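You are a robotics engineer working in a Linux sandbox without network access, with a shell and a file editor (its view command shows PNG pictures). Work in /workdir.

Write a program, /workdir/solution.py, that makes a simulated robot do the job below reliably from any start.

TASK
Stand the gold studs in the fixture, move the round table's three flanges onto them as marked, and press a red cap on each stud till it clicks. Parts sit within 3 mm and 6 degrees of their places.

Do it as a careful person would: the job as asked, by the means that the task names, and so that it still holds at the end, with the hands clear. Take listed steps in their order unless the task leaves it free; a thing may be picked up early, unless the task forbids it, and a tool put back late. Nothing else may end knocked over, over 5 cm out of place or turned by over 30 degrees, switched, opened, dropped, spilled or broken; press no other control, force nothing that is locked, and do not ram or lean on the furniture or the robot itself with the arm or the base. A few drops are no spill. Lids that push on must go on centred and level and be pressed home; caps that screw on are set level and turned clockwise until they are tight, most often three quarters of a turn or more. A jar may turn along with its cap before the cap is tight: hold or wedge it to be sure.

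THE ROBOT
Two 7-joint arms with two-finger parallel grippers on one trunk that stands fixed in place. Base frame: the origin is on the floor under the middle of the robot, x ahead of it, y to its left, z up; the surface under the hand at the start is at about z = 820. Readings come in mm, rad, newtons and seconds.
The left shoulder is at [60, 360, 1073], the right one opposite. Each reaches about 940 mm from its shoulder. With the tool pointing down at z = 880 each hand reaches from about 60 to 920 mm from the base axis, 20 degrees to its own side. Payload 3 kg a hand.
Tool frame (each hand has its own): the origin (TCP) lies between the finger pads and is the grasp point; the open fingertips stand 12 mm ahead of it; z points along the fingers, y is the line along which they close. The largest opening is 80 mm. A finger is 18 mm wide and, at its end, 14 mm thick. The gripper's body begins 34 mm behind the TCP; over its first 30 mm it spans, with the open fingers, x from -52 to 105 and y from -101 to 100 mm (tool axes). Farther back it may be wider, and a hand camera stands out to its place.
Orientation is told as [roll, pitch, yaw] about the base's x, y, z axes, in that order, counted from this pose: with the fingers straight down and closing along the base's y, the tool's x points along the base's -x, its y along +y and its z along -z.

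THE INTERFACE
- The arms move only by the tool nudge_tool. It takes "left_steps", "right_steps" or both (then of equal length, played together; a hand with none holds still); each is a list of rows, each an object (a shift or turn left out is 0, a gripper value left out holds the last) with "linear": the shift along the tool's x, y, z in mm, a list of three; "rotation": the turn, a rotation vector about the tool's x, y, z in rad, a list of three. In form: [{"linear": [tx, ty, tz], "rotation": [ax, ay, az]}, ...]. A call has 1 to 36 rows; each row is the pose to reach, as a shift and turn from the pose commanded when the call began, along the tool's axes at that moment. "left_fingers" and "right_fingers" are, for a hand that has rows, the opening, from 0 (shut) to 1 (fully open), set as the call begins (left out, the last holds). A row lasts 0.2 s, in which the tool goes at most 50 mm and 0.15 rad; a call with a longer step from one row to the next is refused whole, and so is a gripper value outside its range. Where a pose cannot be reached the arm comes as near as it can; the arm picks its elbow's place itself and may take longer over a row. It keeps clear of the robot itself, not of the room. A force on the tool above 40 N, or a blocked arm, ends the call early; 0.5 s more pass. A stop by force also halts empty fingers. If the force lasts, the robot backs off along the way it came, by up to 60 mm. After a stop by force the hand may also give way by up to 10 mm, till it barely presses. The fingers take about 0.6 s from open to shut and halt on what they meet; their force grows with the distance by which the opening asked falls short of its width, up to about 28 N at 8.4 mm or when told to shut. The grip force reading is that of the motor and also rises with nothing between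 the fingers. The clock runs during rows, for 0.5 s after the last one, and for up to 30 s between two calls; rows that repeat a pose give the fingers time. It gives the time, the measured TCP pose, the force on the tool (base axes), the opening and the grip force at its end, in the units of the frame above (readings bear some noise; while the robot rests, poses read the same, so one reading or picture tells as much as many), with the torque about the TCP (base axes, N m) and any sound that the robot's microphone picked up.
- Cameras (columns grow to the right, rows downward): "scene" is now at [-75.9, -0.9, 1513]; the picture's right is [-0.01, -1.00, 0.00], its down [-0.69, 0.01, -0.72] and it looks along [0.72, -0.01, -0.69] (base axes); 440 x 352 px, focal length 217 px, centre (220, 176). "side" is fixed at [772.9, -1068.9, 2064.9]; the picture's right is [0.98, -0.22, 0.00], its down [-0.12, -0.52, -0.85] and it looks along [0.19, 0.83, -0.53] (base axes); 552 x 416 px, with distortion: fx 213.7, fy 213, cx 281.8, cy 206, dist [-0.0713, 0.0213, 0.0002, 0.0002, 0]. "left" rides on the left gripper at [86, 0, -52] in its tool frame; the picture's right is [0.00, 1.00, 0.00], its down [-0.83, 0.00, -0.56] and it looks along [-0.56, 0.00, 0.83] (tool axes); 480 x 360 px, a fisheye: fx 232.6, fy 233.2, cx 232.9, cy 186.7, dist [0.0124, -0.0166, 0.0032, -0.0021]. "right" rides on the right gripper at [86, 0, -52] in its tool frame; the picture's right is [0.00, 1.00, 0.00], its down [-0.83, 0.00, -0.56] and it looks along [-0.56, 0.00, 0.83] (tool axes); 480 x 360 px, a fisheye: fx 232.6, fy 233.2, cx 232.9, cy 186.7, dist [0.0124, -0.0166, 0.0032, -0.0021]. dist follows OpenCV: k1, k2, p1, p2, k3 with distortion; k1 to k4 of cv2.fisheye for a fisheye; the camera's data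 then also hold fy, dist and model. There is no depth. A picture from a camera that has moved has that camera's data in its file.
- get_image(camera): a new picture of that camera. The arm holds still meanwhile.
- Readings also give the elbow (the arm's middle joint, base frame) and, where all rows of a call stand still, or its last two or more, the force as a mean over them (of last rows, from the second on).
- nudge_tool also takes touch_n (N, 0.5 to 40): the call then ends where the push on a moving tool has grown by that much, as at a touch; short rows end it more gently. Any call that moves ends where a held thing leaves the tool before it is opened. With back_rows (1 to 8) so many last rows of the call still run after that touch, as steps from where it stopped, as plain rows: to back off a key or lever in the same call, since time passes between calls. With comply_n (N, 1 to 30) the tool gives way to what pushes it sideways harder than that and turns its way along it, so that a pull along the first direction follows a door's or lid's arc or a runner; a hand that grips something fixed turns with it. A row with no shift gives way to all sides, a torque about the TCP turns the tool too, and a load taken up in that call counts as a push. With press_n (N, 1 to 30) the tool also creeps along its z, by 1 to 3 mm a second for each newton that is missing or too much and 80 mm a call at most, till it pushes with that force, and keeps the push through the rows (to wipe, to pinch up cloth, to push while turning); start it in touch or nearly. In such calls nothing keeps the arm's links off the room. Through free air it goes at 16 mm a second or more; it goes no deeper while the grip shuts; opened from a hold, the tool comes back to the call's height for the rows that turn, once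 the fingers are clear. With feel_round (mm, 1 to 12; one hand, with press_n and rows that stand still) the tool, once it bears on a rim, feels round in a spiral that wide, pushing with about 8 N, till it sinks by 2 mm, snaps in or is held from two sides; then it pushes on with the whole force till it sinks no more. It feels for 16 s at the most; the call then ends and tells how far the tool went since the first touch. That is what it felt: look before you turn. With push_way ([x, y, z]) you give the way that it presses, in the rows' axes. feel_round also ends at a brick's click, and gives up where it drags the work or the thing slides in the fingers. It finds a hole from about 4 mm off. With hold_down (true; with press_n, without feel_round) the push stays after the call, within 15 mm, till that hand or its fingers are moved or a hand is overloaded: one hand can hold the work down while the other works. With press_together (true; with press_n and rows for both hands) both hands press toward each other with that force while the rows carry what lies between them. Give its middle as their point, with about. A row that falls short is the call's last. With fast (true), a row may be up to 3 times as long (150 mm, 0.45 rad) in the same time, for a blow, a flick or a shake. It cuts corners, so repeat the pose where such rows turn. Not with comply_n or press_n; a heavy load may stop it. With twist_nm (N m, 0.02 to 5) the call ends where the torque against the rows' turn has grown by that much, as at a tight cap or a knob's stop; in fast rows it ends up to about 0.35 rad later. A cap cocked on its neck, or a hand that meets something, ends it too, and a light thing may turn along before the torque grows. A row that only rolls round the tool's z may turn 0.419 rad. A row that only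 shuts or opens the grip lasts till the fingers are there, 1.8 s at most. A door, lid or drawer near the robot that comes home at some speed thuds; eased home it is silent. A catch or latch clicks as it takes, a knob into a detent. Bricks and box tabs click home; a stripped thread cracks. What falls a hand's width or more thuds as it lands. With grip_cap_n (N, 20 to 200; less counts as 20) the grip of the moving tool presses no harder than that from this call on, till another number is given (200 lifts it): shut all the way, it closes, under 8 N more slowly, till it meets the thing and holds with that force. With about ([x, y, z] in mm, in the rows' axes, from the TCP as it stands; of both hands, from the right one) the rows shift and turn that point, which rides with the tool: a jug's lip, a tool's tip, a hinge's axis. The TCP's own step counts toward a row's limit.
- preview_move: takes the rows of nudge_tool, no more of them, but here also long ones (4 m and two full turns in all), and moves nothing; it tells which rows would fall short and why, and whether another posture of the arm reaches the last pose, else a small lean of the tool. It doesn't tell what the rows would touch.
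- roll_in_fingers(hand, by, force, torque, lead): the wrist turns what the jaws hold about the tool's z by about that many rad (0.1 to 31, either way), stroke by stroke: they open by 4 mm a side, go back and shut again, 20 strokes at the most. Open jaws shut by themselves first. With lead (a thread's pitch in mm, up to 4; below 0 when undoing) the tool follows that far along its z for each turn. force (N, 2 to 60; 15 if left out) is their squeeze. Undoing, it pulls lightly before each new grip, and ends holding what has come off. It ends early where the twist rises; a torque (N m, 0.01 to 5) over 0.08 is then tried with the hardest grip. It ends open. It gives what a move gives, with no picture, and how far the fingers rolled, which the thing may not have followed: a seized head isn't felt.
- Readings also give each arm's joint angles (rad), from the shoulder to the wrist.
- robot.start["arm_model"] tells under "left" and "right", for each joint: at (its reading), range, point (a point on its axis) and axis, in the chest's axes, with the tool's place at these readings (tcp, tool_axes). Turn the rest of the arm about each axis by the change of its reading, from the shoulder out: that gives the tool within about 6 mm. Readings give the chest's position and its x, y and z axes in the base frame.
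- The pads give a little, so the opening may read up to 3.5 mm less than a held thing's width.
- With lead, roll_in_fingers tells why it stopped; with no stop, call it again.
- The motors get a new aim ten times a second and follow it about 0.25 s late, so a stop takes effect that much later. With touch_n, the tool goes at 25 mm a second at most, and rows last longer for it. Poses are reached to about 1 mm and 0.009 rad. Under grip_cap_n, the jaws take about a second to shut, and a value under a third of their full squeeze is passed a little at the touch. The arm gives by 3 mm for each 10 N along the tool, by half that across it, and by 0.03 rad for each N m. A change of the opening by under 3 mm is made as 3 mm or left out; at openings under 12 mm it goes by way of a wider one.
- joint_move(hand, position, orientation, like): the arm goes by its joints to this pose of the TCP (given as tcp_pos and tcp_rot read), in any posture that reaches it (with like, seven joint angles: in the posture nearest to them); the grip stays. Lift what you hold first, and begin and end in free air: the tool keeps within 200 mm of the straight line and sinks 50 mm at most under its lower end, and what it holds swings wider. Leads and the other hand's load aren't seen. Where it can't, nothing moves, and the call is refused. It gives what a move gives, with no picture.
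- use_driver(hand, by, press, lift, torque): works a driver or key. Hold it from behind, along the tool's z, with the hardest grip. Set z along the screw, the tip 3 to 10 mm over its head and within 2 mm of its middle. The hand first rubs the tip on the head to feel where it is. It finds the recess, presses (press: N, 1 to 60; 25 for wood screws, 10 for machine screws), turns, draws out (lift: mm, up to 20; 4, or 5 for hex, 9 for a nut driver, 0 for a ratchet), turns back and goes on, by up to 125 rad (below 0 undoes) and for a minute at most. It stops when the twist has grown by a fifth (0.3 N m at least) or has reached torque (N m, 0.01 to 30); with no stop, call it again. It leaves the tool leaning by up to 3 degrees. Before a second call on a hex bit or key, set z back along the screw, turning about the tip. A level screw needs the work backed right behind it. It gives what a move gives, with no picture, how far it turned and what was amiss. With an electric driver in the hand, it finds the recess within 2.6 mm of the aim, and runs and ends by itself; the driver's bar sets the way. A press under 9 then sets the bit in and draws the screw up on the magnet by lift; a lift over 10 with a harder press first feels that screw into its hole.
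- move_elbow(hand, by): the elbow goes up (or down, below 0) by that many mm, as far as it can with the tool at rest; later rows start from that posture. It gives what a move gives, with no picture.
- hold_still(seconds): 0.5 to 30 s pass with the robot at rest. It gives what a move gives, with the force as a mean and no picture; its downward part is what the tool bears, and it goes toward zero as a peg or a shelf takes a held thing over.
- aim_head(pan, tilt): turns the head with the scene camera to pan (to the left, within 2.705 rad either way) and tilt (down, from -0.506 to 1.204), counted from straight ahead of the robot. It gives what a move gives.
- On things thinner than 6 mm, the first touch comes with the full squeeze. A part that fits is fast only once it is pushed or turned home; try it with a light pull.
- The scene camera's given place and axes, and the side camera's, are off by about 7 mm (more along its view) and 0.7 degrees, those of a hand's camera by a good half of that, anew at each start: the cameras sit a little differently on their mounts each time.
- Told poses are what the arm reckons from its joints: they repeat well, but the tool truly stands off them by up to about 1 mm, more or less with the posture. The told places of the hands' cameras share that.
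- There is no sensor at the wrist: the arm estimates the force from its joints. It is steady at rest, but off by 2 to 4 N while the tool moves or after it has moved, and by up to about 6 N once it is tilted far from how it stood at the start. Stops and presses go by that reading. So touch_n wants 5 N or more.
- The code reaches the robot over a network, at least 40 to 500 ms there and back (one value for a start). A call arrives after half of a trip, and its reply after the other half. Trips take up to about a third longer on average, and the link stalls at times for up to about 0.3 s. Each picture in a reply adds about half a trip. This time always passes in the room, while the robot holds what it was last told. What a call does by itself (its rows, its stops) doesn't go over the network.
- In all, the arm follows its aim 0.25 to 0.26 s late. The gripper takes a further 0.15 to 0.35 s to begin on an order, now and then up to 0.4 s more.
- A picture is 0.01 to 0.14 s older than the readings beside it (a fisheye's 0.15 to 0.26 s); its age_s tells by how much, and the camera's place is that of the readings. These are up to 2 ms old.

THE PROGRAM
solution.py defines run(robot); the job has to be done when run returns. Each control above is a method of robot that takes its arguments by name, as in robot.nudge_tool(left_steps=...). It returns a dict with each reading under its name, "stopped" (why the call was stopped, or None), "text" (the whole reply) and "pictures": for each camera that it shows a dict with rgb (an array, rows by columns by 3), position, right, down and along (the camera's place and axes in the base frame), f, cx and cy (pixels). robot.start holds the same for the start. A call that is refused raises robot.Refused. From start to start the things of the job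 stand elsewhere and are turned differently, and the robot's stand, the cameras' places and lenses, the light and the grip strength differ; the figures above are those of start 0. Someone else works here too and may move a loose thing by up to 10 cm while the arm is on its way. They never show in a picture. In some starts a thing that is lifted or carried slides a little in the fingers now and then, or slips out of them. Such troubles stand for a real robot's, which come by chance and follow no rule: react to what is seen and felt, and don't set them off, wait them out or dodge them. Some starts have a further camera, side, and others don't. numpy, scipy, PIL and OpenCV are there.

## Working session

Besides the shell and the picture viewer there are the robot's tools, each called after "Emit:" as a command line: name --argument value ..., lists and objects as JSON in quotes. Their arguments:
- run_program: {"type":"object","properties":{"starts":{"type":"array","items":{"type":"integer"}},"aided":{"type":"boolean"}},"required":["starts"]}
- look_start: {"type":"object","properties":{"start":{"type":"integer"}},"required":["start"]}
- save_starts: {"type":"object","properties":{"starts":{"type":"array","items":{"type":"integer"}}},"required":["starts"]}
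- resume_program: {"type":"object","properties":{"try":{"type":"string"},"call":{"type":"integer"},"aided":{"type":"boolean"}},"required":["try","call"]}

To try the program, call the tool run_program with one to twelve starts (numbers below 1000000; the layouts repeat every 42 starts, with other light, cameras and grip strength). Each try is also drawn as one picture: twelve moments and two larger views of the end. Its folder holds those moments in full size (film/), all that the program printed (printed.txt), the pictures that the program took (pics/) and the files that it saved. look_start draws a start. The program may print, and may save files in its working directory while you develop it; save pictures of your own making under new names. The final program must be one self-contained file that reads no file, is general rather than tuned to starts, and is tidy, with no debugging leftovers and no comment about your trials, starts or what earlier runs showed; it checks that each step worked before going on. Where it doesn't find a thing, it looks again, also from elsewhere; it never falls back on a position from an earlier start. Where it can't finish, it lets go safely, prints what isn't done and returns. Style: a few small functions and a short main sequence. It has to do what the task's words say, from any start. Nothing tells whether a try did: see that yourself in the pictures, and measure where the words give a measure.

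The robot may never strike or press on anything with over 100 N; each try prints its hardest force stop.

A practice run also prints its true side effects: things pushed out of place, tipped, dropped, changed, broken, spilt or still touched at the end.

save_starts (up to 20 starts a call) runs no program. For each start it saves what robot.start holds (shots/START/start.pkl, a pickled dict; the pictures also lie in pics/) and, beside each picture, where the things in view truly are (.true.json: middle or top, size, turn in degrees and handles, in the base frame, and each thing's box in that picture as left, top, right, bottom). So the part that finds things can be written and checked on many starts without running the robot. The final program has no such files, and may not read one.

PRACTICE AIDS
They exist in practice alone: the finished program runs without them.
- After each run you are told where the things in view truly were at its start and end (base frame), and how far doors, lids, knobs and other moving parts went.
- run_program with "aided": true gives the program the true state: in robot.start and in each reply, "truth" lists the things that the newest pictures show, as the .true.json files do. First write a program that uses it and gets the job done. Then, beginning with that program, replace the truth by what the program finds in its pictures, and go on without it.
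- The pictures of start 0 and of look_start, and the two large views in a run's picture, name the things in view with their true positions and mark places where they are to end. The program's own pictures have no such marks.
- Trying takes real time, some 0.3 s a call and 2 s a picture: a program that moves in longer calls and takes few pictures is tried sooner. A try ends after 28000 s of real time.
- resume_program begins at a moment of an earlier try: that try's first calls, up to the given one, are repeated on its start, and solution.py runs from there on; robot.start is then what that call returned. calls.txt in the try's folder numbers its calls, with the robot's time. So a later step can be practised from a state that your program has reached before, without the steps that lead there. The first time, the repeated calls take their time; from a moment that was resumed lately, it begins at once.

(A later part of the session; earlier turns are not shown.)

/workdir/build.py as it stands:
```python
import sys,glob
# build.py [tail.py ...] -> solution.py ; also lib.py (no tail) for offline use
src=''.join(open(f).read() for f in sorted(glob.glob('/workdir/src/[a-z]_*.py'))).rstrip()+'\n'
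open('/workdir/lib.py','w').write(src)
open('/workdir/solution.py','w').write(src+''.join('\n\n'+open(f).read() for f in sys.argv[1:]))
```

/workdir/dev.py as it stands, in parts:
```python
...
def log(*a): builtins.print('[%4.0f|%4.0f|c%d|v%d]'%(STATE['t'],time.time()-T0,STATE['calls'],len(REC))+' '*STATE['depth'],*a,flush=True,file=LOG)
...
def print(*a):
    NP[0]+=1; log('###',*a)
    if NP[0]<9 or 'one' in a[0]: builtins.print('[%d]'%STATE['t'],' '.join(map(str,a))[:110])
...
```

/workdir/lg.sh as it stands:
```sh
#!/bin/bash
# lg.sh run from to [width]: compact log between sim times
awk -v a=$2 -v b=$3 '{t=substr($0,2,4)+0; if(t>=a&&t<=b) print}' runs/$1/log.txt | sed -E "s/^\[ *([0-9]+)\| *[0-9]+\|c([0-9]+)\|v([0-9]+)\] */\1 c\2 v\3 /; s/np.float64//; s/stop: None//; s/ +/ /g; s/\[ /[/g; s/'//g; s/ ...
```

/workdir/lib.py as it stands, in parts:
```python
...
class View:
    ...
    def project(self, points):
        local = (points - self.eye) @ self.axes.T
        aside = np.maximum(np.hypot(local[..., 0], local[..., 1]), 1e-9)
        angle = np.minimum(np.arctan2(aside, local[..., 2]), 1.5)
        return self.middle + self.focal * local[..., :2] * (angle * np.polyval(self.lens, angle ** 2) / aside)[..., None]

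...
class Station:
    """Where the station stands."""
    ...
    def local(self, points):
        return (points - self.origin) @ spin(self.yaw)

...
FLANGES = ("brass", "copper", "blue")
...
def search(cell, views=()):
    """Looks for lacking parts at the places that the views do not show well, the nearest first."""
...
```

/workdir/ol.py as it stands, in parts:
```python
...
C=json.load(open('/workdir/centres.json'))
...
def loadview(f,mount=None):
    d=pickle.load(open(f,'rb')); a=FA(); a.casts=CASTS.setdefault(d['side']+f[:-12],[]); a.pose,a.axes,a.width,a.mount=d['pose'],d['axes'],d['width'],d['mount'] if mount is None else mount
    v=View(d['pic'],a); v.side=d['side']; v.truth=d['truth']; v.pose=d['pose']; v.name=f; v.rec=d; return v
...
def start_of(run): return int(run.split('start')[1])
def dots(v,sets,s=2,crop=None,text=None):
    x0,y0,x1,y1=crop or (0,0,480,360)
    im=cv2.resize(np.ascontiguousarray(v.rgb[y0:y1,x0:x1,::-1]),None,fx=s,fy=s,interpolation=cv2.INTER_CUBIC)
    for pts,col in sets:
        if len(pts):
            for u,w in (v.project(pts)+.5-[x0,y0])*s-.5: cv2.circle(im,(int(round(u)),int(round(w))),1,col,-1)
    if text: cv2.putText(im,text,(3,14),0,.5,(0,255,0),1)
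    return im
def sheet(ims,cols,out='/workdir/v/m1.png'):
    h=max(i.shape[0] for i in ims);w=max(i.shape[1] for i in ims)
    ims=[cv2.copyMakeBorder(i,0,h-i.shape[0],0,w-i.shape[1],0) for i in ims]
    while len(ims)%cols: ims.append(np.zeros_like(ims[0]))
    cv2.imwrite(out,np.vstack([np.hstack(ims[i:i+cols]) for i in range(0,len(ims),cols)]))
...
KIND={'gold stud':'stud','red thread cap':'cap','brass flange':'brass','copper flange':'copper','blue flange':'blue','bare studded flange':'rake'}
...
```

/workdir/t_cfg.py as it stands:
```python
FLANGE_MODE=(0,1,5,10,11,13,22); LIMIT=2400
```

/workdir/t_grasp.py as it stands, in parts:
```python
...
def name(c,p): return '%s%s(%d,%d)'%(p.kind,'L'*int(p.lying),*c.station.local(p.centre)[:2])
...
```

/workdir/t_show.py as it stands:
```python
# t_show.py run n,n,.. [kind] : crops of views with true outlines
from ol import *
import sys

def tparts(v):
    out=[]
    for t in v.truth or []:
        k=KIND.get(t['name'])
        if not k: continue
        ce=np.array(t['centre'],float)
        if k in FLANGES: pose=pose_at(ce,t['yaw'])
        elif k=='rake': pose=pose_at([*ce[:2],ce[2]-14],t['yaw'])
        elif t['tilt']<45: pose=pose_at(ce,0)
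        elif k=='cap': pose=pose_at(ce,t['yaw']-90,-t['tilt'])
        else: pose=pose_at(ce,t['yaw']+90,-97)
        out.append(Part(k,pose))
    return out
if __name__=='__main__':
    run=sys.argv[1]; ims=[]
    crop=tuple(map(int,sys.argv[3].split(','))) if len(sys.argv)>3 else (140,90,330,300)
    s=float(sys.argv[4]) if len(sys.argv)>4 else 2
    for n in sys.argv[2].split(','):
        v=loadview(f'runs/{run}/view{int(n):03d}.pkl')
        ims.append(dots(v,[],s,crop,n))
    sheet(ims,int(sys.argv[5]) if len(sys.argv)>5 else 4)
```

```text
truly, at the start (base frame, mm): gold stud middle [485.0, -287.0, 838.0], turned -100.0 degrees; gold stud middle [541.0, -52.0, 838.0], turned 123.0 degrees; gold stud middle [542.0, 181.0, 838.0], turned -122.0 degrees; gold stud middle [540.0, -127.0, 838.0], turned 0.0 degrees; gold stud middle [431.0, -263.0, 838.0], turned -155.0 degrees; gold stud middle [502.0, -211.0, 843.0], turned -90.0 degrees; brass flange middle [781.0, 140.0, 894.0], turned -127.0 degrees; copper flange middle [700.0, 383.0, 893.0], turned -94.0 degrees; blue flange middle [592.0, 317.0, 894.0], turned 91.0 degrees; red thread cap middle [599.0, -223.0, 827.0], turned 169.0 degrees; red thread cap middle [434.0, 82.0, 827.0], turned 6.0 degrees; red thread cap middle [488.0, -79.0, 835.0], turned -84.0 degrees; red thread cap middle [444.0, 36.0, 827.0], turned -92.0 degrees; red thread cap middle [477.0, -344.0, 827.0], turned 170.0 degrees; red thread cap middle [551.0, -237.0, 827.0], turned 176.0 degrees; gauge plunger middle [803.0, -315.0, 1027.0], slid to 0.0 (shut 0.0, open 70.0)
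truly, at the end (base frame, mm): gold stud middle [475.0, 379.0, 851.0], turned -71.0 degrees; gold stud middle [475.0, 346.0, 851.0], turned -140.0 degrees; gold stud middle [385.0, 37.0, 844.0], turned 1.0 degrees; gold stud middle [440.0, -251.0, 827.0], turned -156.0 degrees; gold stud middle [376.0, -27.0, 838.0], turned 0.0 degrees; brass flange middle [386.0, 82.0, 823.0], turned -89.0 degrees; copper flange middle [286.0, 61.0, 823.0], turned 148.0 degrees; blue flange middle [374.0, -158.0, 823.0], turned 89.0 degrees; red thread cap middle [284.0, -114.0, 832.0], turned 135.0 degrees; red thread cap middle [329.0, -6.0, 832.0], turned -74.0 degrees; red thread cap middle [287.0, -71.0, 832.0], turned 15.0 degrees; red thread cap middle [329.0, -49.0, 832.0], turned -153.0 degrees; red thread cap middle [283.0, -28.0, 832.0], turned 163.0 degrees; red thread cap middle [285.0, -158.0, 832.0], turned 104.0 degrees; zinc-plated flange middle [559.0, 625.0, 839.0], turned 178.0 degrees; blackened flange middle [559.0, 625.0, 833.0], turned 88.0 degrees
truly, parts that move: gauge plunger slides from 0 (shut) to 70 (open) mm: 0 at the start, 0 to 0 on the way, 0 at the end; round table power switch turns from 0 (shut) to 90 (open) degrees: 0 at the start, 0 to 0 on the way, 0 at the end; small round table turns from 0 (shut) to 360 (open) degrees: 0 at the start, 0 to 0 on the way, 0 at the end; round table index button slides from 0 (shut) to 4 (open) mm: -0 at the start, -0 to -0 on the way, -0 at the end; scale pan slides from 0 (shut) to 8 (open) mm: -0 at the start, -0 to -0 on the way, -0 at the end; scale power button slides from 0 (shut) to 4 (open) mm: -0 at the start, -0 to -0 on the way, -0 at the end
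[1000] Setback: a stud has slipped out
[1040] Setback: a stud has slipped out
[2111] Setback: a brass has slipped out
[2151] Setback: a stud has slipped out
[2291] Setback: a stud has slipped out
[2434] Not done: time limit
[2444] Not done: 1 brass flange not in place, 1 copper flange not in place, 1 blue flange not in place, 3 stud not in

start 159: the program ran to its end; ended at 2426 s after 1608 calls; force stops 0; side effects: none; picture: runs/033_start159/film.png
truly, at the start (base frame, mm): gold stud middle [590.0, 20.0, 838.0], turned 36.0 degrees; gold stud middle [726.0, 95.0, 838.0], turned 66.0 degrees; gold stud middle [627.0, -350.0, 838.0], turned 132.0 degrees; gold stud middle [773.0, -100.0, 838.0], turned 32.0 degrees; gold stud middle [688.0, 153.0, 838.0], turned -104.0 degrees; gold stud middle [687.0, -131.0, 838.0], turned -160.0 degrees; brass flange middle [865.0, 97.0, 891.0], turned 0.0 degrees; copper flange middle [879.0, 308.0, 894.0], turned -116.0 degrees; blue flange middle [737.0, 225.0, 891.0], turned -90.0 degrees; red thread cap middle [583.0, 131.0, 830.0], turned -162.0 degrees; red thread cap middle [591.0, -33.0, 827.0], turned -142.0 degrees; red thread cap middle [709.0, -273.0, 827.0], turned -103.0 degrees; red thread cap middle [606.0, -73.0, 827.0], turned 75.0 degrees; red thread cap middle [685.0, 69.0, 827.0], turned -165.0 degrees; small round table middle [865.0, 225.0, 882.0], turned to -0.0 degrees (shut 0.0, open 360.0); zinc-plated flange middle [683.0, 575.0, 839.0], turned -179.0 degrees
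truly, at the end (base frame, mm): gold stud middle [626.0, 79.0, 851.0], turned 40.0 degrees; brass flange middle [625.0, 375.0, 839.0], turned -89.0 degrees; copper flange middle [625.0, 249.0, 839.0], turned 90.0 degrees; blue flange middle [625.0, 124.0, 839.0], turned -89.0 degrees; red thread cap middle [626.0, 204.0, 860.0], turned -31.0 degrees; red thread cap middle [626.0, 296.0, 860.0], turned -166.0 degrees; red thread cap middle [625.0, 170.0, 860.0], turned 53.0 degrees; red thread cap middle [626.0, 329.0, 860.0], turned -45.0 degrees; red thread cap middle [626.0, 79.0, 860.0], turned -161.0 degrees; zinc-plated flange middle [683.0, 575.0, 839.0], turned -179.0 degrees; blackened flange middle [683.0, 575.0, 833.0], turned 91.0 degrees; green tray middle [683.0, 575.0, 840.0], turned -89.0 degrees; bare studded flange middle [685.0, -715.0, 837.0], turned -98.0 degrees
truly, parts that move: small round table turns from 0 (shut) to 360 (open) degrees: -0 at the start, -0 to -0 on the way, 0 at the end; round table power switch turns from 0 (shut) to 90 (open) degrees: 0 at the start, 0 to 0 on the way, -0 at the end; round table index button slides from 0 (shut) to 4 (open) mm: -0 at the start, -0 to -0 on the way, -0 at the end; scale power button slides from 0 (shut) to 4 (open) mm: -0 at the start, -0 to -0 on the way, -0 at the end; scale tare button slides from 0 (shut) to 4 (open) mm: -0 at the start, -0 to -0 on the way, -0 at the end; upper bench drawer slides from 0 (shut) to 360 (open) mm: 0 at the start, 0 to 0 on the way, 0 at the end
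[557] Setback: the fingers missed a cap
[709] Setback: a brass has slipped out
[805] Setback: a copper has slipped out
[969] Setback: a stud has slipped out
[1065] Setback: a stud has slipped out
[1086] Setback: a stud has slipped out
[1116] Setback: the fingers missed a stud
[1156] Setback: the hand met something on its way to a stud
[2420] Not done: time limit
[2425] Done.
```

```bash
cd /workdir
./lg.sh 033_start155 780 1300 150 | grep -v "nudge\|review\|preview" | head -90
```

```text
790 c416 v60 confirm brass[-338.8 -191. 823. 178.2 0. ] sup 0.89 0.87 err [1.6 -0. 0. ] tyaw 179.0 tilt 0
790 c416 v60 tidy copper[-31.2 143.6 893.4 4.5 0. ] 2.4 
799 c422 v61 confirm copper[-30.9 143.4 893.4 6. 0. ] sup 0.90 0.86 err [0.5 0.5 0.4] tyaw 5.0 tilt 4
799 c422 v61 grasp left copper[-30.9 143.4 893.4 6. 0. ] [681.6 445.7 905.4 4.5 0. 0. ] 17.0 
806 c425 v61 set_aside left 
806 c426 v61 carry copper [-33 171 948 5 0] [-345 180 948 5 0] [-345 180 876 5 0] [-345 60 876 0 0] [-345 60 888 0 0] [-340 -472 888 0 0] [-340 -472 8
826 c434 v62 confirm copper[-340.2 -499.7 823. 1.5 0. ] sup 0.88 0.93 err [0.5 -0.8 0. ] tyaw 1.0 tilt 0
826 c434 v62 tidy blue[-98.9 32.5 891.7 29. 0. ] 2.4 
834 c440 v63 confirm blue[-99.1 32.6 891.7 29. 0. ] sup 0.98 0.78 err [0.3 0.7 0.7] tyaw -150.0 tilt 0
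834 c440 v63 grasp left blue[-99.1 32.6 891.7 29. 0. ] [629.5 283.8 905.3 29. -12. 0. ] 17.0 
841 c443 v63 SHORT left at [629.3 284.1 931.4 29.1 -11.7 0. ] goal [629.4 283.7 947.1 29.3 -12.1 0. ] rows 4 from [629.7 283.8 915.9 28.8 -12.1 0. ] j
842 c444 v63 ### Setback: a blue has slipped out
842 c444 v63 recover 
845 c446 v63 look_round [616.1 307.5 895. ] 
854 c454 v65 tidy blue[-106.8 35.9 891.5 35. 0. ] 2.4 
863 c460 v66 confirm blue[-106.8 35.9 891.5 35.5 0. ] sup 0.88 0.89 err [0.6 -0. 0.5] tyaw -145.0 tilt 0
863 c460 v66 grasp left blue[-106.8 35.9 891.5 35.5 0. ] [624.4 288.8 905.1 -145. 12. 0. ] 17.0 
870 c463 v66 SHORT left at [624.4 288.9 933.8 -145.2 12.2 0. ] goal [624.4 288.7 946.9 -145. 12.4 0. ] rows 4 from [624.5 288.6 916.1 -145. 11.9 0. ] 
871 c464 v66 ### Setback: a blue has slipped out
871 c464 v66 recover 
873 c466 v66 look_round [608.3 311.7 895. ] 
882 c474 v68 tidy blue[-111.3 35.6 893.8 41.8 0. ] 2.4 
893 c480 v69 confirm blue[-112. 35.6 893.8 42.5 0. ] sup 0.92 0.74 err [0.3 -0.3 0.8] tyaw -137.0 tilt 4
893 c480 v69 grasp left blue[-112. 35.6 893.8 42.5 0. ] [621.8 290.5 905.5 -138.2 -6. 0. ] 17.0 
899 c483 v69 set_aside left 
899 c484 v69 carry blue [-93 14 947 -138 -6] [-345 -20 947 -138 -6] [-345 -20 877 -138 -6] [-345 -100 877 -180 -6] [-345 -100 889 -180 -6] [-339 -329 
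917 c491 v70 confirm blue[-340.8 -301.7 823. 1.5 0. ] sup 0.94 0.71 err [-1.3 0.2 -2. ] tyaw -179.0 tilt 2
917 c491 v70 seat_stud stud[-272.4 -525.8 838.5 0. 0. ] 
924 c497 v71 confirm stud[-273.7 -525.8 838.5 0. 0. ] sup 1.00 0.94 err [-0.1 0.2 0.5] tyaw -15.0 tilt 0
924 c497 v71 grasp left stud[-273.7 -525.8 838.5 0. 0. ] [441.9 -250.8 847.5 -180. 0. 0. ] 10.0 
931 c501 v71 carry stud [-272 -527 890 -180 0] [-345 -340 874 -180 0] [-345 140 874 -90 0] [-345 140 886 -90 0] [-240 196 886 -90 0] [-240 196 874 -90
931 c501 v71 CHAOS drop stud [-282. 173.6 877. ]
948 c506 v71 ### Setback: a stud has slipped out
948 c506 v71 recover 
951 c508 v71 look_round [454.9 459.7 840. ] 
960 c516 v73 look_round [378. 398. 827.2] 3 
975 c528 v76 tidy stud[-338.4 121.5 827.2 60.7 -97. ] 2.4 
990 c535 v77 confirm stud[-338.1 122.6 827.2 60. -97. ] sup 1.00 0.85 err [0.3 1.6 0.2] tyaw -174.0 tilt 98
990 c535 v77 grasp left stud[-338.1 122.6 827.2 60. -97. ] [377.3 397.6 836.2 60.7 53. 0. ] 10.0 
996 c538 v77 set_aside left 
996 c539 v77 carry stud [-338 121 879 61 53] [-345 60 878 0 53] [-385 -126 878 0 53]
1010 c545 v78 confirm stud[-386.1 -126. 827.2 -0.1 -97. ] sup 1.00 0.86 err [0.3 -0.1 0.2] tyaw 122.0 tilt 97
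1010 c545 v78 tidy stud[-386.1 -126. 827.2 -0.1 -97. ] 2.4 
1015 c547 v78 ### Setback: it found no way there; nothing moved
1015 c547 v78 recover 
1018 c549 v78 look_round [330. 149.3 840. ] 
1033 c559 v80 tidy stud[-386.1 -126. 827.2 -0.8 -97. ] 2.4 
1044 c565 v81 confirm stud[-385.6 -125.8 827.2 -0.1 -97. ] sup 1.00 0.86 err [0.9 0.1 0.2] tyaw 122.0 tilt 97
1044 c565 v81 grasp right stud[-385.6 -125.8 827.2 -0.1 -97. ] [320.9 149.1 836.8 -0.8 -30. 0. ] 10.0 
1051 c568 v81 set_aside right 
1051 c569 v81 carry stud [-395 -126 879 -1 -30] [-345 -260 879 -1 -30] [-335 -398 890 -60 60]
1065 c575 v82 confirm stud[-339.1 -391. 838.5 -60.1 0. ] sup 1.00 0.59 err [0.5 0.9 0.5] tyaw -48.0 tilt 0
1065 c575 v82 seat_stud stud[-176. -434. 838.5 0. 0. ] 
1080 c583 v83 confirm stud[-175.1 -434.4 838.5 0. 0. ] sup 1.00 0.78 err [1.5 -0.3 0.5] tyaw -139.0 tilt 0
1080 c583 v83 grasp left stud[-175.1 -434.4 838.5 0. 0. ] [540.5 -159.3 847.5 0. 0. 0. ] 10.0 
1086 c587 v83 carry stud [-176 -434 890 0 0] [-345 -180 874 0 0] [-345 180 874 90 0] [-345 180 886 90 0] [-240 196 886 90 0] [-240 196 874 90 0]
1086 c587 v83 CHAOS drop stud [-246.4 -328. 874.5]
1091 c590 v83 ### Setback: a stud has slipped out
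1091 c590 v83 recover 
1094 c592 v83 look_round [454.3 -31.8 840. ] 
1102 c600 v85 tidy stud[-205.5 -391. 833.3 126. -94.2] 2.4 
1112 c606 v86 confirm stud[-205.3 -391. 833.3 124.4 -94.2] sup 1.00 0.86 err [0.3 0. 0.3] tyaw -145.0 tilt 92
1112 c606 v86 grasp left stud[-205.3 -391. 833.3 124.4 -94.2] [510.3 -116. 842.4 -54. 6. 0. ] 10.0 
1119 c609 v86 set_aside left 
1119 c610 v86 carry stud [-205 -390 884 -54 6] [-340 -434 878 -60 6]
1130 c616 v87 confirm stud[-340.8 -435.2 827.2 121.4 -97. ] sup 1.00 0.94 err [0.8 -0.2 0.2] tyaw -151.0 tilt 98
1130 c616 v87 tidy stud[-340.8 -435.2 827.2 121.4 -97. ] 2.4 
1136 c622 v88 confirm stud[-340.8 -435.2 827.2 121.4 -97. ] sup 1.00 0.94 err [0.8 -0.2 0.2] tyaw -151.0 tilt 98
1136 c622 v88 grasp left stud[-340.8 -435.2 827.2 121.4 -97. ] [374.8 -160.2 834. -58.6 0. 0. ] 10.0 
1144 c625 v88 set_aside left 
1144 c626 v88 carry stud [-340 -434 876 -59 -1] [-340 -434 876 -60 -1]
1153 c632 v89 confirm stud[-339.2 -432.7 827.2 118. -97. ] sup 1.00 0.94 err [0.4 -0.8 0.2] tyaw -152.0 tilt 98
1153 c632 v89 tidy stud[-339.2 -432.7 827.2 118. -97. ] 2.4 
1161 c638 v90 confirm stud[-339.2 -433.1 827.2 118.7 -97. ] sup 1.00 0.94 err [0.4 -1.2 0.2] tyaw -152.0 tilt 98
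1161 c638 v90 grasp left stud[-339.2 -433.1 827.2 118.7 -97. ] [376.4 -158.2 834. -62. 0. 0. ] 10.0 
1167 c641 v90 set_aside left 
1167 c642 v90 carry stud [-339 -433 876 -62 0] [-340 -434 876 -60 0]
1177 c648 v91 confirm stud[-340. -433.6 827.2 119. -97. ] sup 1.00 0.93 err [0.6 -0.6 0.2] tyaw -151.0 tilt 98
1177 c648 v91 tidy stud[-340. -433.6 827.2 119. -97. ] 2.4 
1185 c654 v92 confirm stud[-340. -433.8 827.2 119. -97. ] sup 1.00 0.94 err [0.6 -0.8 0.2] tyaw -151.0 tilt 98
1185 c654 v92 grasp left stud[-340. -433.8 827.2 119. -97. ] [375.6 -158.8 834. -61. 0. 0. ] 10.0 
1192 c657 v92 set_aside left 
1192 c658 v92 carry stud [-340 -433 876 -61 0] [-340 -434 876 -60 0]
1202 c664 v93 confirm stud[-339.7 -434.4 827.2 119.1 -97. ] sup 1.00 0.94 err [-0.1 -0.5 0.2] tyaw -151.0 tilt 98
1202 c664 v93 tidy stud[-339.7 -434.4 827.2 119.1 -97. ] 2.4 
1209 c670 v94 confirm stud[-339.3 -434.4 827.2 119.1 -97. ] sup 1.00 0.93 err [0.3 -0.5 0.2] tyaw -151.0 tilt 98
1209 c670 v94 grasp left stud[-339.3 -434.4 827.2 119.1 -97. ] [376.3 -159.5 834. -60.9 0. 0. ] 10.0 
1216 c673 v94 set_aside left 
1216 c674 v94 carry stud [-340 -434 876 -61 0] [-340 -434 876 -60 0]
1225 c680 v95 confirm stud[-343.4 -435.9 827.2 124.8 -97. ] sup 1.00 0.94 err [0.2 -0.9 0.2] tyaw -152.0 tilt 98
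```

```bash
cd /workdir && ./lg.sh 033_start154 600 1000 130 | grep -v "nudge\|review\|preview\|recover\|grasp\|set_aside" | head -60; echo; ./lg.sh 033_start158 960 1250 130 | grep -v "nudge\|review\|preview\|recover\|grasp\|set_aside" | head -36
```

```text
606 c385 v55 confirm brass[-384.5 -59.7 823. 179. 0. ] sup 0.88 0.93 err [0.5 0.2 0. ] tyaw -180.0 tilt 0
606 c385 v55 tidy copper[24.7 88.2 894. 111.2 0. ] 2.4 
613 c391 v56 confirm copper[25.5 89. 894. 113.2 0. ] sup 0.88 0.86 err [0.7 0.2 1. ] tyaw 113.0 tilt 4
619 c395 v56 carry copper [-1 79 947 -68 0] [-338 199 947 0 0] [-338 199 876 0 0]
629 c402 v57 ### Setback: a copper is not where it was
631 c404 v57 look_round [478. 473.3 840. ] 
640 c412 v59 seat_stud stud[-263.4 -527.4 838.5 0. 0. ] 
645 c414 v59 SHORT left at [551.1 -252.5 938.5 -179.6 -0. 0. ] goal [550.8 -252.7 934.5 -180. 0. 0. ] rows 17 from [501.2 440.8 94
649 c419 v60 confirm stud[-263.4 -527.4 838.5 0. 0. ] sup 1.00 0.90 err [-0.2 0.3 0.5] tyaw -63.0 tilt 0
654 c423 v60 carry stud [-264 -527 889 -180 0] [-345 100 875 -90 0] [-345 100 887 -90 0] [-240 196 887 -90 0] [-240 196 875 -90 0]
662 c425 v60 SHORT left at [490.1 393.1 886.8 -90.2 -0.2 0. ] goal [575.3 471. 874.6 -90. 0. 0. ] rows 18 from [489.4 224.2 878.1 
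662 c425 v60 ### Setback: a stud has slipped out
664 c427 v60 look_round [490.1 392.8 840. ] 
671 c435 v62 look_round [497.9 386.7 827.2] 3 
685 c447 v65 tidy stud[-317.7 111.5 827.2 201.4 -97. ] 2.4 
697 c453 v66 confirm stud[-318.5 111.7 827.2 201.4 -97. ] sup 1.00 0.95 err [-1.3 -0.5 0.2] tyaw -135.0 tilt 98
703 c459 v66 carry stud [-315 113 878 -159 0] [-446 -333 1003 -159 0] [-446 -333 1003 -210 0] [-337 -480 876 -210 0]
719 c466 v67 confirm stud[-340. -478.4 827.2 150.3 -97. ] sup 1.00 0.93 err [0.2 0.5 0.2] tyaw -172.0 tilt 98
719 c466 v67 tidy stud[-340. -478.4 827.2 150.3 -97. ] 2.4 
737 c474 v68 confirm stud[-340.5 -478.9 827.2 150.3 -97. ] sup 1.00 0.92 err [-0.3 -0.1 0.2] tyaw -172.0 tilt 98
742 c478 v68 carry stud [-333 -483 880 150 -30] [-385 -469 890 90 60]
753 c484 v69 confirm stud[-384.6 -477.1 838.5 89.7 0. ] sup 1.00 0.56 err [-0.4 -1.2 0.5] tyaw -100.0 tilt 0
753 c484 v69 seat_stud stud[-213. -378.5 844.6 0. 0. ] 
767 c492 v70 confirm stud[-212.8 -378.5 844.6 0. 0. ] sup 1.00 0.83 err [-0.4 0.1 1.6] tyaw -90.0 tilt 0
773 c496 v70 carry stud [-213 -379 896 0 0] [-345 -140 874 0 0] [-345 100 874 -90 0] [-345 100 886 -90 0] [-240 196 886 -90 0] [-2
793 c505 v71 confirm stud[-240.9 194.7 851. -90.5 0.1] sup 0.77 0.93 err [-0.6 -1.7 0. ] tyaw 180.0 tilt 0
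793 c505 v71 seat_stud stud[-99.2 -320.7 838.5 0. 0. ] 
800 c511 v72 confirm stud[-98.4 -320.3 838.5 0. 0. ] sup 0.65 0.93 err [0.1 -0.9 0.5] tyaw 106.0 tilt 0
805 c515 v72 carry stud [-99 -321 890 -60 0] [-99 -321 902 -60 0] [-345 -420 902 -60 0] [-345 -420 874 -60 0] [-345 60 874 -60 0] 
805 c515 v72 CHAOS drop stud [-240. 104. 865.]
813 c517 v72 SHORT left at [469.4 -96.7 873.4 -60.2 -0.1 0. ] goal [469.5 -18.9 873.9 -60.2 0.1 0. ] rows 18 from [514.1 -127.3 90
813 c517 v72 ### Setback: a stud has slipped out
815 c519 v72 look_round [469.6 -97.1 840. ] 
822 c527 v74 seat_stud stud[-429.6 -346. 838.5 -60.1 0. ] 
829 c533 v75 confirm stud[-429.8 -346. 838.5 -60.1 0. ] sup 1.00 0.88 err [-0.3 -0.1 0.5] tyaw -75.0 tilt 0
834 c537 v75 carry stud [-429 -346 890 -15 0] [-345 -260 874 -15 0] [-345 60 874 0 0] [-345 60 886 0 0] [-240 104 886 0 0] [-240 1
847 c544 v76 confirm stud[-240. 104. 851. 0.1 0.3] sup 1.00 0.98 err [-0.8 -0.3 0. ] tyaw -61.0 tilt 0
847 c544 v76 seat_stud stud[-430.1 -478.4 838.5 0.2 0. ] 
855 c550 v77 confirm stud[-429.5 -478.9 838.5 0.2 0. ] sup 1.00 0.82 err [0.7 0. 0.5] tyaw 68.0 tilt 0
861 c554 v77 carry stud [-429 -478 889 0 0] [-345 -300 874 0 0] [-345 20 874 -60 0] [-345 20 886 -60 0] [-240 71 886 -60 0] [-240 
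861 c554 v77 CHAOS drop stud [-240. 71. 865.]
875 c559 v77 ### Setback: a stud has slipped out
877 c561 v77 look_round [575. 345.5 840. ] 
885 c569 v79 tidy stud[-274. 56.1 842.5 0. 0. ] 2.4 
894 c575 v80 confirm stud[-273.5 56.3 842.5 0. 0. ] sup 1.00 0.87 err [-0.4 -0. 0.5] tyaw 9.0 tilt 0
900 c579 v80 carry stud [-274 56 894 10 0] [-345 -260 889 10 0] [-345 -300 889 -30 0] [-430 -324 889 -30 0]
913 c586 v81 confirm stud[-429.8 -323.6 838.5 -30.2 0. ] sup 1.00 0.90 err [-0.4 -0.6 0.5] tyaw -31.0 tilt 0
913 c586 v81 seat_stud stud[-384.3 -191.5 838.5 60.2 0. ] 
918 c592 v82 confirm stud[-383.8 -191.7 838.5 60.2 0. ] sup 1.00 0.87 err [-0.1 -0.8 0.5] tyaw 165.0 tilt 0
924 c596 v82 carry stud [-384 -191 889 -30 0] [-345 -140 874 -30 0] [-345 60 874 -60 0] [-345 60 886 -60 0] [-240 71 886 -60 0] [-
926 c597 v82 SHORT left at [469.3 168.3 874.3 -34.8 0.2 0. ] goal [574.9 346. 874.3 -60. 0. 0. ] rows 22 from [443.8 100.5 884.2 -
926 c597 v82 ### Setback: a stud has slipped out
928 c599 v82 look_round [469.7 168.1 840. ] 
935 c607 v84 seat_stud stud[-384.3 -476.2 838.5 89.7 0. ] 
942 c613 v85 confirm stud[-383.9 -476.3 838.5 89.7 0. ] sup 1.00 0.90 err [0.3 -0.4 0.5] tyaw -100.0 tilt 0
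948 c617 v85 carry stud [-385 -476 890 -30 0] [-345 -260 874 -90 0] [-345 -260 886 -90 0] [-240 71 886 -90 0] [-240 71 874 -90 0]
950 c618 v85 SHORT left at [468. 5.1 873.4 -87.5 -0.5 0. ] goal [484.7 62. 885.8 -90. 0. 0. ] rows 14 from [433.6 -177.5 887.9 -36
950 c618 v85 ### Setback: a stud has slipped out
952 c620 v85 look_round [468. 5.3 840. ] 
958 c628 v87 look_round [474.6 9.8 829. ] 

960 c473 v67 confirm brass[-340.7 -192.7 823. 90.3 0. ] sup 0.92 0.95 err [-1.2 -1. 0. ] tyaw -90.0 tilt 0
968 c477 v67 carry brass [-314 -193 876 -89 0] [-312 -192 876 -90 0]
979 c483 v68 confirm brass[-338.5 -192.1 823. 90.8 0. ] sup 0.92 0.95 err [-0. -0.3 0. ] tyaw -89.0 tilt 0
979 c483 v68 seat_stud stud[-283.4 -537.7 838.5 0. 0. ] 
988 c489 v69 confirm stud[-284.4 -537.9 838.5 0. 0. ] sup 1.00 0.91 err [-1.4 -0.2 0.5] tyaw -155.0 tilt 0
996 c493 v69 carry stud [-284 -538 890 -90 0] [-345 140 873 -90 0] [-345 180 873 -90 0] [-345 180 885 -90 0] [-240 196 885 -90 0] 
996 c493 v69 CHAOS drop stud [-290.6 -462.6 879.6]
1001 c495 v69 ### Setback: a stud has slipped out
1004 c497 v69 look_round [422. -163.6 840. ] 
1014 c505 v71 seat_stud stud[-213. -485.8 845.7 0. 0. ] 
1025 c511 v72 confirm stud[-212.4 -485.8 845.7 0. 0. ] sup 1.00 0.82 err [-0.4 -0.2 2.7] tyaw -90.0 tilt 0
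1033 c515 v72 carry stud [-213 -486 897 -120 1] [-345 -20 874 -120 1] [-345 180 874 -90 0] [-345 180 886 -90 0] [-240 195 886 -90 
1033 c515 v72 CHAOS drop stud [-274.9 -264.3 877.2]
1040 c518 v72 ### Setback: a stud has slipped out
1043 c520 v72 look_round [433.7 34.9 840. ] 
1054 c528 v74 tidy stud[-250.9 -290.8 827.2 249. -97. ] 2.4 
1063 c534 v75 confirm stud[-250.3 -290.7 827.2 248.2 -97. ] sup 0.48 0.92 err [0.1 -1. 0.2] tyaw -3.0 tilt 98
1072 c538 v75 carry stud [-251 -290 878 -186 6] [-340 -302 877 -210 6]
1083 c544 v76 confirm stud[-341.9 -299.5 827.2 220.6 -97. ] sup 1.00 0.88 err [-0.6 0.3 0.2] tyaw 46.0 tilt 98
1083 c544 v76 tidy stud[-341.9 -299.5 827.2 220.6 -97. ] 2.4 
1095 c550 v77 confirm stud[-342.5 -300.2 827.2 221.3 -97. ] sup 1.00 0.96 err [-1.2 -0.4 0.2] tyaw 46.0 tilt 98
1103 c554 v77 carry stud [-342 -299 876 -140 0] [-340 -302 876 -120 0]
1114 c560 v78 confirm stud[-340.5 -301.6 827.2 239.4 -97. ] sup 1.00 0.96 err [-1.2 -0.8 0.2] tyaw 38.0 tilt 98
1114 c560 v78 tidy stud[-340.5 -301.6 827.2 239.4 -97. ] 2.4 
1124 c566 v79 confirm stud[-340.1 -301.4 827.2 239.4 -97. ] sup 1.00 0.88 err [-0.8 -0.6 0.2] tyaw 38.0 tilt 98
1132 c573 v79 carry stud [-336 -293 880 -121 -30] [-331 -302 890 0 60]
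1149 c579 v80 confirm stud[-338.5 -302.2 838.5 360.5 0. ] sup 1.00 0.64 err [-0.1 -0.5 0.5] tyaw 0.0 tilt 0
1149 c579 v80 tidy brass[-338.9 -191.7 823. 90.8 0. ] 2.4 
1160 c585 v81 confirm brass[-338.7 -192. 823. 90.8 0. ] sup 0.92 0.95 err [-0.3 -0.3 0. ] tyaw -89.0 tilt 0
1168 c589 v81 carry brass [-312 -191 876 -89 0] [-313 -192 876 -90 0]
1178 c595 v82 confirm brass[-339.9 -192.1 823. 90.1 0. ] sup 0.92 0.95 err [-0.4 -0.3 0. ] tyaw -90.0 tilt 0
1178 c595 v82 tidy brass[-339.9 -192.1 823. 90.1 0. ] 2.4 
1187 c601 v83 confirm brass[-339.8 -191.9 823. 90.1 0. ] sup 0.92 0.95 err [-0.3 -0.1 0. ] tyaw -90.0 tilt 0
1194 c605 v83 carry brass [-313 -191 875 -90 0] [-312 -192 876 -90 0]
1206 c611 v84 confirm brass[-339.2 -192.7 823. 90.8 0. ] sup 0.92 0.95 err [-0.7 0. 0. ] tyaw -89.0 tilt 0
1206 c611 v84 tidy brass[-339.2 -192.7 823. 90.8 0. ] 2.4 
```

View /workdir/runs/033_start154/film.png

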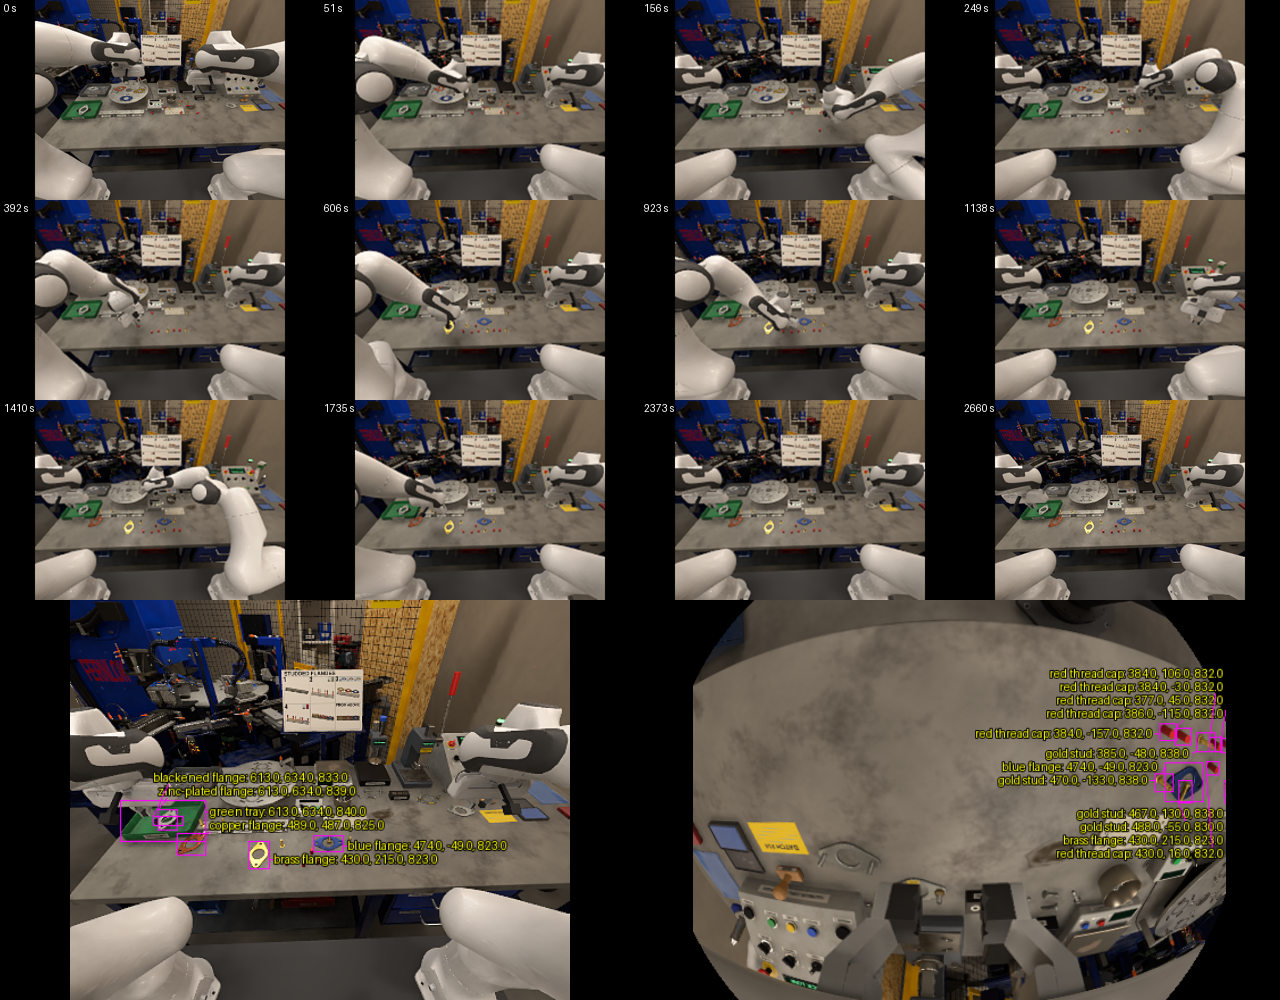

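```bash
cd /workdir && ./lg.sh 033_start136 130 400 200 | grep -v "nudge\|preview\|recover\|set_aside\|look_round\|carry\|SHORT" | sed -E 's/(stud|cap)\[[^]]*\]//g; s/ +/ /g' | cut -c1-200| head -60
```

```text
130 c76 v17 confirm blue[-128.2 -0.1 892.3 89.5 0. ] sup 0.88 0.86 err [0.1 -0.4 1.3] tyaw -90.0 tilt 0
130 c76 v17 grasp left blue[-128.2 -0.1 892.3 89.5 0. ] [764.4 274.3 901.8 -90.5 0. 0. ] 17.0 
136 c80 v17 CHAOS drop blue [-250.6 -10. 901.1]
140 c83 v17 ### Setback: a blue has slipped out
151 c93 v19 review 2 lacking [] copper[4.8 117. 894. 35.5 0. ] blue[-209.9 -20.4 837.2 104.8
151 c93 v19 flanges brass[36.7 -115.6 894. -2. 0. ] err [0.9 -1.2 0. ] tyaw 178.0 tilt 0 copper[4.8 117. 894. 35.5 0. ] err [1.3 0.4 0. ] tyaw -144.0 tilt 0 blue[-209.9 -20.4 837.2 104.8 -6.9 -19.4] e
151 c93 v19 tidy blue[-209.9 -20.4 837.2 104.8 -6.9 -19.4] 2.4 
158 c99 v20 confirm blue[-209.9 -21.2 837.2 104. -6.9 -19.4] sup 0.97 0.81 err [0.4 -0.4 1.2] tyaw -76.0 tilt 159
158 c99 v20 grasp left blue[-209.9 -21.2 837.2 104. -6.9 -19.4] [632. 262.8 859.3 -110.7 6. 0. ] 18.0 
166 c103 v20 ### Setback: the fingers missed a blue
179 c113 v22 review 2 lacking [] cap[-281.4 -196.2 827. 117
179 c113 v22 flanges brass[36.7 -115.6 894. -2. 0. ] err [0.9 -1.2 0. ] tyaw 178.0 tilt 0 copper[4.8 117. 894. 35.5 0. ] err [1.3 0.4 0. ] tyaw -144.0 tilt 0 blue[-199. -26.2 831.4 96.2 0. ] err [-2.7
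179 c113 v22 tidy blue[-199. -26.2 831.4 96.2 0. ] 2.4 
188 c119 v23 confirm blue[-199. -26.2 831.4 96.2 0. ] sup 0.20 0.55 err [-2.7 0.5 -1.6] tyaw -83.0 tilt 164
188 c119 v23 grasp left blue[-199. -26.2 831.4 96.2 0. ] [670.5 210. 842.2 -173.8 22. 0. ] 40.0 
197 c124 v23 ### Setback: a blue has slipped out
216 c136 v25 review 2 lacking [] copper[4.8 117. 894. 35.5 0. ] cap[-160.5 -136.2 827. 54.7 
232 c148 v28 review 3 lacking [] cap[-281.4 -197.2 827. 11
232 c148 v28 flanges brass[36.7 -115.6 894. -2. 0. ] err [0.9 -1.2 0. ] tyaw 178.0 tilt 0 copper[4.8 117. 894. 35.5 0. ] err [1.3 0.4 0. ] tyaw -144.0 tilt 0 blue[-336.2 -84.5 823. 104.5 0. ] err [0. 
232 c148 v28 tidy brass[36.7 -115.6 894. -2. 0. ] 2.4 
241 c154 v29 ### Setback: a brass is not where it was
251 c164 v31 review 2 lacking [] copper[4.8 117. 894. 35.5 0. ] cap[-274.1 -88.5 833.4 97.6 -95
251 c164 v31 flanges copper[4.8 117. 894. 35.5 0. ] err [1.3 0.4 0. ] tyaw -144.0 tilt 0 blue[-336.2 -84.5 823. 104.5 0. ] err [0. -0.5 0. ] tyaw -75.0 tilt 0 brass[7.6 -115.9 894. 13.8 0. ] err [0.7 
251 c164 v31 tidy copper[4.8 117. 894. 35.5 0. ] 2.4 
258 c169 v32 confirm copper[4. 117.8 894. 35.3 0. ] sup 1.00 0.84 err [0.6 1.2 0. ] tyaw -144.0 tilt 0
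258 c169 v32 grasp left copper[4. 117.8 894. 35.3 0. ] [885.4 369.9 907.7 35.5 -33. 0. ] 17.0 
265 c173 v32 ### Setback: a copper has slipped out
275 c183 v34 review 2 lacking [] brass[7.6 -115.9 894. 13.8 0. ] copper[-2.5 120.7 894. 36.2 0. ]
275 c183 v34 flanges blue[-336.2 -84.5 823. 104.5 0. ] err [0. -0.5 0. ] tyaw -75.0 tilt 0 brass[7.6 -115.9 894. 13.8 0. ] err [0.7 0.5 1. ] tyaw -166.0 tilt 3 copper[-2.5 120.7 894. 36.2 0. ] err [0.
275 c183 v34 tidy copper[-2.5 120.7 894. 36.2 0. ] 2.4 
291 c191 v35 confirm copper[-3.3 120. 894. 35.3 0. ] sup 0.79 0.90 err [-0.7 -0.6 0. ] tyaw -143.0 tilt 0
291 c191 v35 grasp left copper[-3.3 120. 894. 35.3 0. ] [852.4 419.9 906.9 -157.8 17. 0. ] 17.0 
297 c195 v35 CHAOS drop copper [-67.9 139.4 936.1]
300 c197 v35 ### Setback: a copper has slipped out
312 c207 v37 review 2 lacking [] copper[-12.3 125.3 894. 39.8 0. ]
312 c207 v37 flanges blue[-336.2 -84.5 823. 104.5 0. ] err [0. -0.5 0. ] tyaw -75.0 tilt 0 brass[7.6 -115.9 894. 13.8 0. ] err [0.7 0.5 1. ] tyaw -166.0 tilt 3 copper[-12.3 125.3 894. 39.8 0. ] err [1
312 c207 v37 tidy copper[-12.3 125.3 894. 39.8 0. ] 2.4 
319 c213 v38 confirm copper[-12.5 126.4 894. 40.2 0. ] sup 0.88 0.94 err [1.1 0.9 0. ] tyaw -140.0 tilt 0
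319 c213 v38 grasp left copper[-12.5 126.4 894. 40.2 0. ] [830.9 416.8 905.7 53.8 -6. 0. ] 17.0 
325 c217 v38 CHAOS drop copper [-213.4 136.2 936.2]
331 c220 v38 ### Setback: a copper has slipped out
347 c231 v40 review 2 lacking [] blue[-336.2 -84.5 823. 104.5 0. ] copper[-162.9 178.1 823. 37.5 0. ]
367 c244 v43 review 3 lacking [] brass[7.6 -115.9 894. 13.8 0. ] copper[-160.5 178.7 823. 37.5 0. ]
367 c244 v43 flanges blue[-336.2 -84.5 823. 104.5 0. ] err [0. -0.5 0. ] tyaw -75.0 tilt 0 brass[7.6 -115.9 894. 13.8 0. ] err [0.7 0.5 1. ] tyaw -166.0 tilt 3 copper[-160.5 178.7 823. 37.5 0. ] err [
367 c244 v43 tidy copper[-160.5 178.7 823. 37.5 0. ] 2.4 
367 c244 v43 tidy copper[-160.5 178.7 823. 37.5 0. ] 1.4 
367 c244 v43 tidy copper[-160.5 178.7 823. 37.5 0. ] 0.3 
367 c244 v43 tidy copper[-160.5 178.7 823. 37.5 0. ] -2.2 
376 c250 v44 confirm copper[-157.7 178.5 823. 39.8 0. ] sup 0.98 0.56 err [4. 0.2 -2. ] tyaw -144.0 tilt 178
376 c250 v44 ### Setback: a copper is out of reach
387 c260 v46 review 2 lacking [] copper[-160.1 178. 823. 37. 0. ]
387 c260 v46 flanges blue[-336.2 -84.5 823. 104.5 0. ] err [0. -0.5 0. ] tyaw -75.0 tilt 0 brass[7.6 -115.9 894. 13.8 0. ] err [0.7 0.5 1. ] tyaw -166.0 tilt 3 copper[-160.1 178. 823. 37. 0. ] err [1.
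387 c260 v46 tidy copper[-160.1 178. 823. 37. 0. ] 2.4 
387 c260 v46 tidy copper[-160.1 178. 823. 37. 0. ] 1.4 
387 c260 v46 tidy copper[-160.1 178. 823. 37. 0. ] 0.3 
387 c260 v46 tidy copper[-160.1 178. 823. 37. 0. ] -2.2 
395 c266 v47 confirm copper[-157.5 179.3 823. 40. 0. ] sup 0.98 0.55 err [4.2 1. -2. ] tyaw -144.0 tilt 178
395 c266 v47 ### Setback: a copper is out of reach
399 c268 v47 ### Not done: 1 brass flange not in place, 1 copper flange not in place, 1 blue flange not in place, 6 stud not in place, 6 cap not in place
```

```bash
cd /workdir && cat > t_drop.py <<'EOF'
# t_drop.py RUN: for each slip: the true pose after it, and crops of the next two views
from t_show import *
import re,sys
ims=[]
for run in sys.argv[1:]:
    L=open(f'runs/{run}/log.txt').read().split('\n'); S=Station(np.r_[C[str(start_of(run)%42)],0],0)
    for l in L:
        m=re.search(r'\[ *(\d+)\|.*\|v(\d+)\].*Setback: a (\w+) has slipped',l)
        if not m or m[3] not in FLANGES: continue
        vs=[loadview(f'runs/{run}/view{n:03d}.pkl') for n in (int(m[2]),int(m[2])+1) if glob.glob(f'runs/{run}/view{n:03d}.pkl')]
        ts=[t for v in vs for t in v.truth or [] if KIND.get(t['name'])==m[3]]
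        if not ts: print(run,m[1],m[3],'not in view'); continue
        t=ts[-1]; P=np.array(t['centre'],float); print(run,m[1],'v'+m[2],m[3],S.local(P).astype(int),t['yaw'],t['tilt'])
        if t['tilt']>40:
            for v in vs:
                h=80; u,w=v.project(P).astype(int); u=np.clip(u,h,480-h); w=np.clip(w,h,360-h)
                ims.append(dots(v,[],2,(u-h,w-h,u+h,w+h),run[-3:]+' '+v.name[-7:-4]))
sheet(ims,4)
EOF
python t_drop.py $(ls runs | grep ^033)
```

```text
033_start126 136 v17 blue [-183   67  855] 70.0 90
033_start127 152 v20 copper [-150  169  823] -150.0 180
033_start127 177 v23 copper [-146  167  823] -148.0 180
033_start127 303 v34 blue [-156   41  892] 177.0 3
033_start127 377 v42 brass [-161 -118  855] 130.0 79
033_start131 159 v23 blue [-131   34  894] 47.0 0
033_start131 205 v29 blue [-210   28  836] 55.0 161
033_start131 272 v36 brass [-193 -101  834] -1.0 11
033_start131 352 v46 copper [ 23 117 894] -35.0 3
033_start131 382 v49 copper [-243  153  839] -99.0 0
033_start136 140 v17 blue [-210  -21  836] -76.0 159
033_start136 197 v23 blue [-336  -84  823] -75.0 0
033_start136 265 v32 copper [ -2 120 894] -143.0 0
033_start136 300 v35 copper [-13 125 894] -140.0 0
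033_start136 331 v38 copper [-161  178  825] -144.0 178
033_start137 181 v21 brass [ -42 -148  893] -132.0 4
033_start137 235 v27 brass [ -36 -156  891] -130.0 0
033_start137 263 v30 blue [-135    0  894] -91.0 4
033_start137 316 v36 blue [-207  -14  835] -58.0 161
033_start137 389 v47 blue [-204    5  834] -62.0 162
033_start137 468 v56 blue [-181    4  832] -30.0 170
033_start139 148 v20 blue [-196  -10  856] -95.0 90
033_start148 144 v17 blue [-210   14  836] -111.0 21
033_start148 303 v35 blue [-228   45  839] -91.0 0
033_start148 371 v40 brass [-160 -136  826] -34.0 5
033_start155 842 v63 blue [-107   35  891] -145.0 0
033_start155 871 v66 blue [-112   35  893] -137.0 4
033_start158 2111 v151 brass [-329 -193  823] -89.0 0
033_start159 709 v63 brass [  -6 -128  893] -9.0 3
033_start159 806 v70 copper [-319 -214  823] -99.0 0
033_start159 1374 v123 brass [-319  189  823] -68.0 0
033_start159 1429 v133 copper [-208   29  836] -146.0 15
033_start159 1682 v157 brass [-263  160  851] -82.0 12
033_start159 1887 v184 copper [-205   15  834] -115.0 19
033_start159 2060 v200 copper [-209   -3  837] -138.0 16
```

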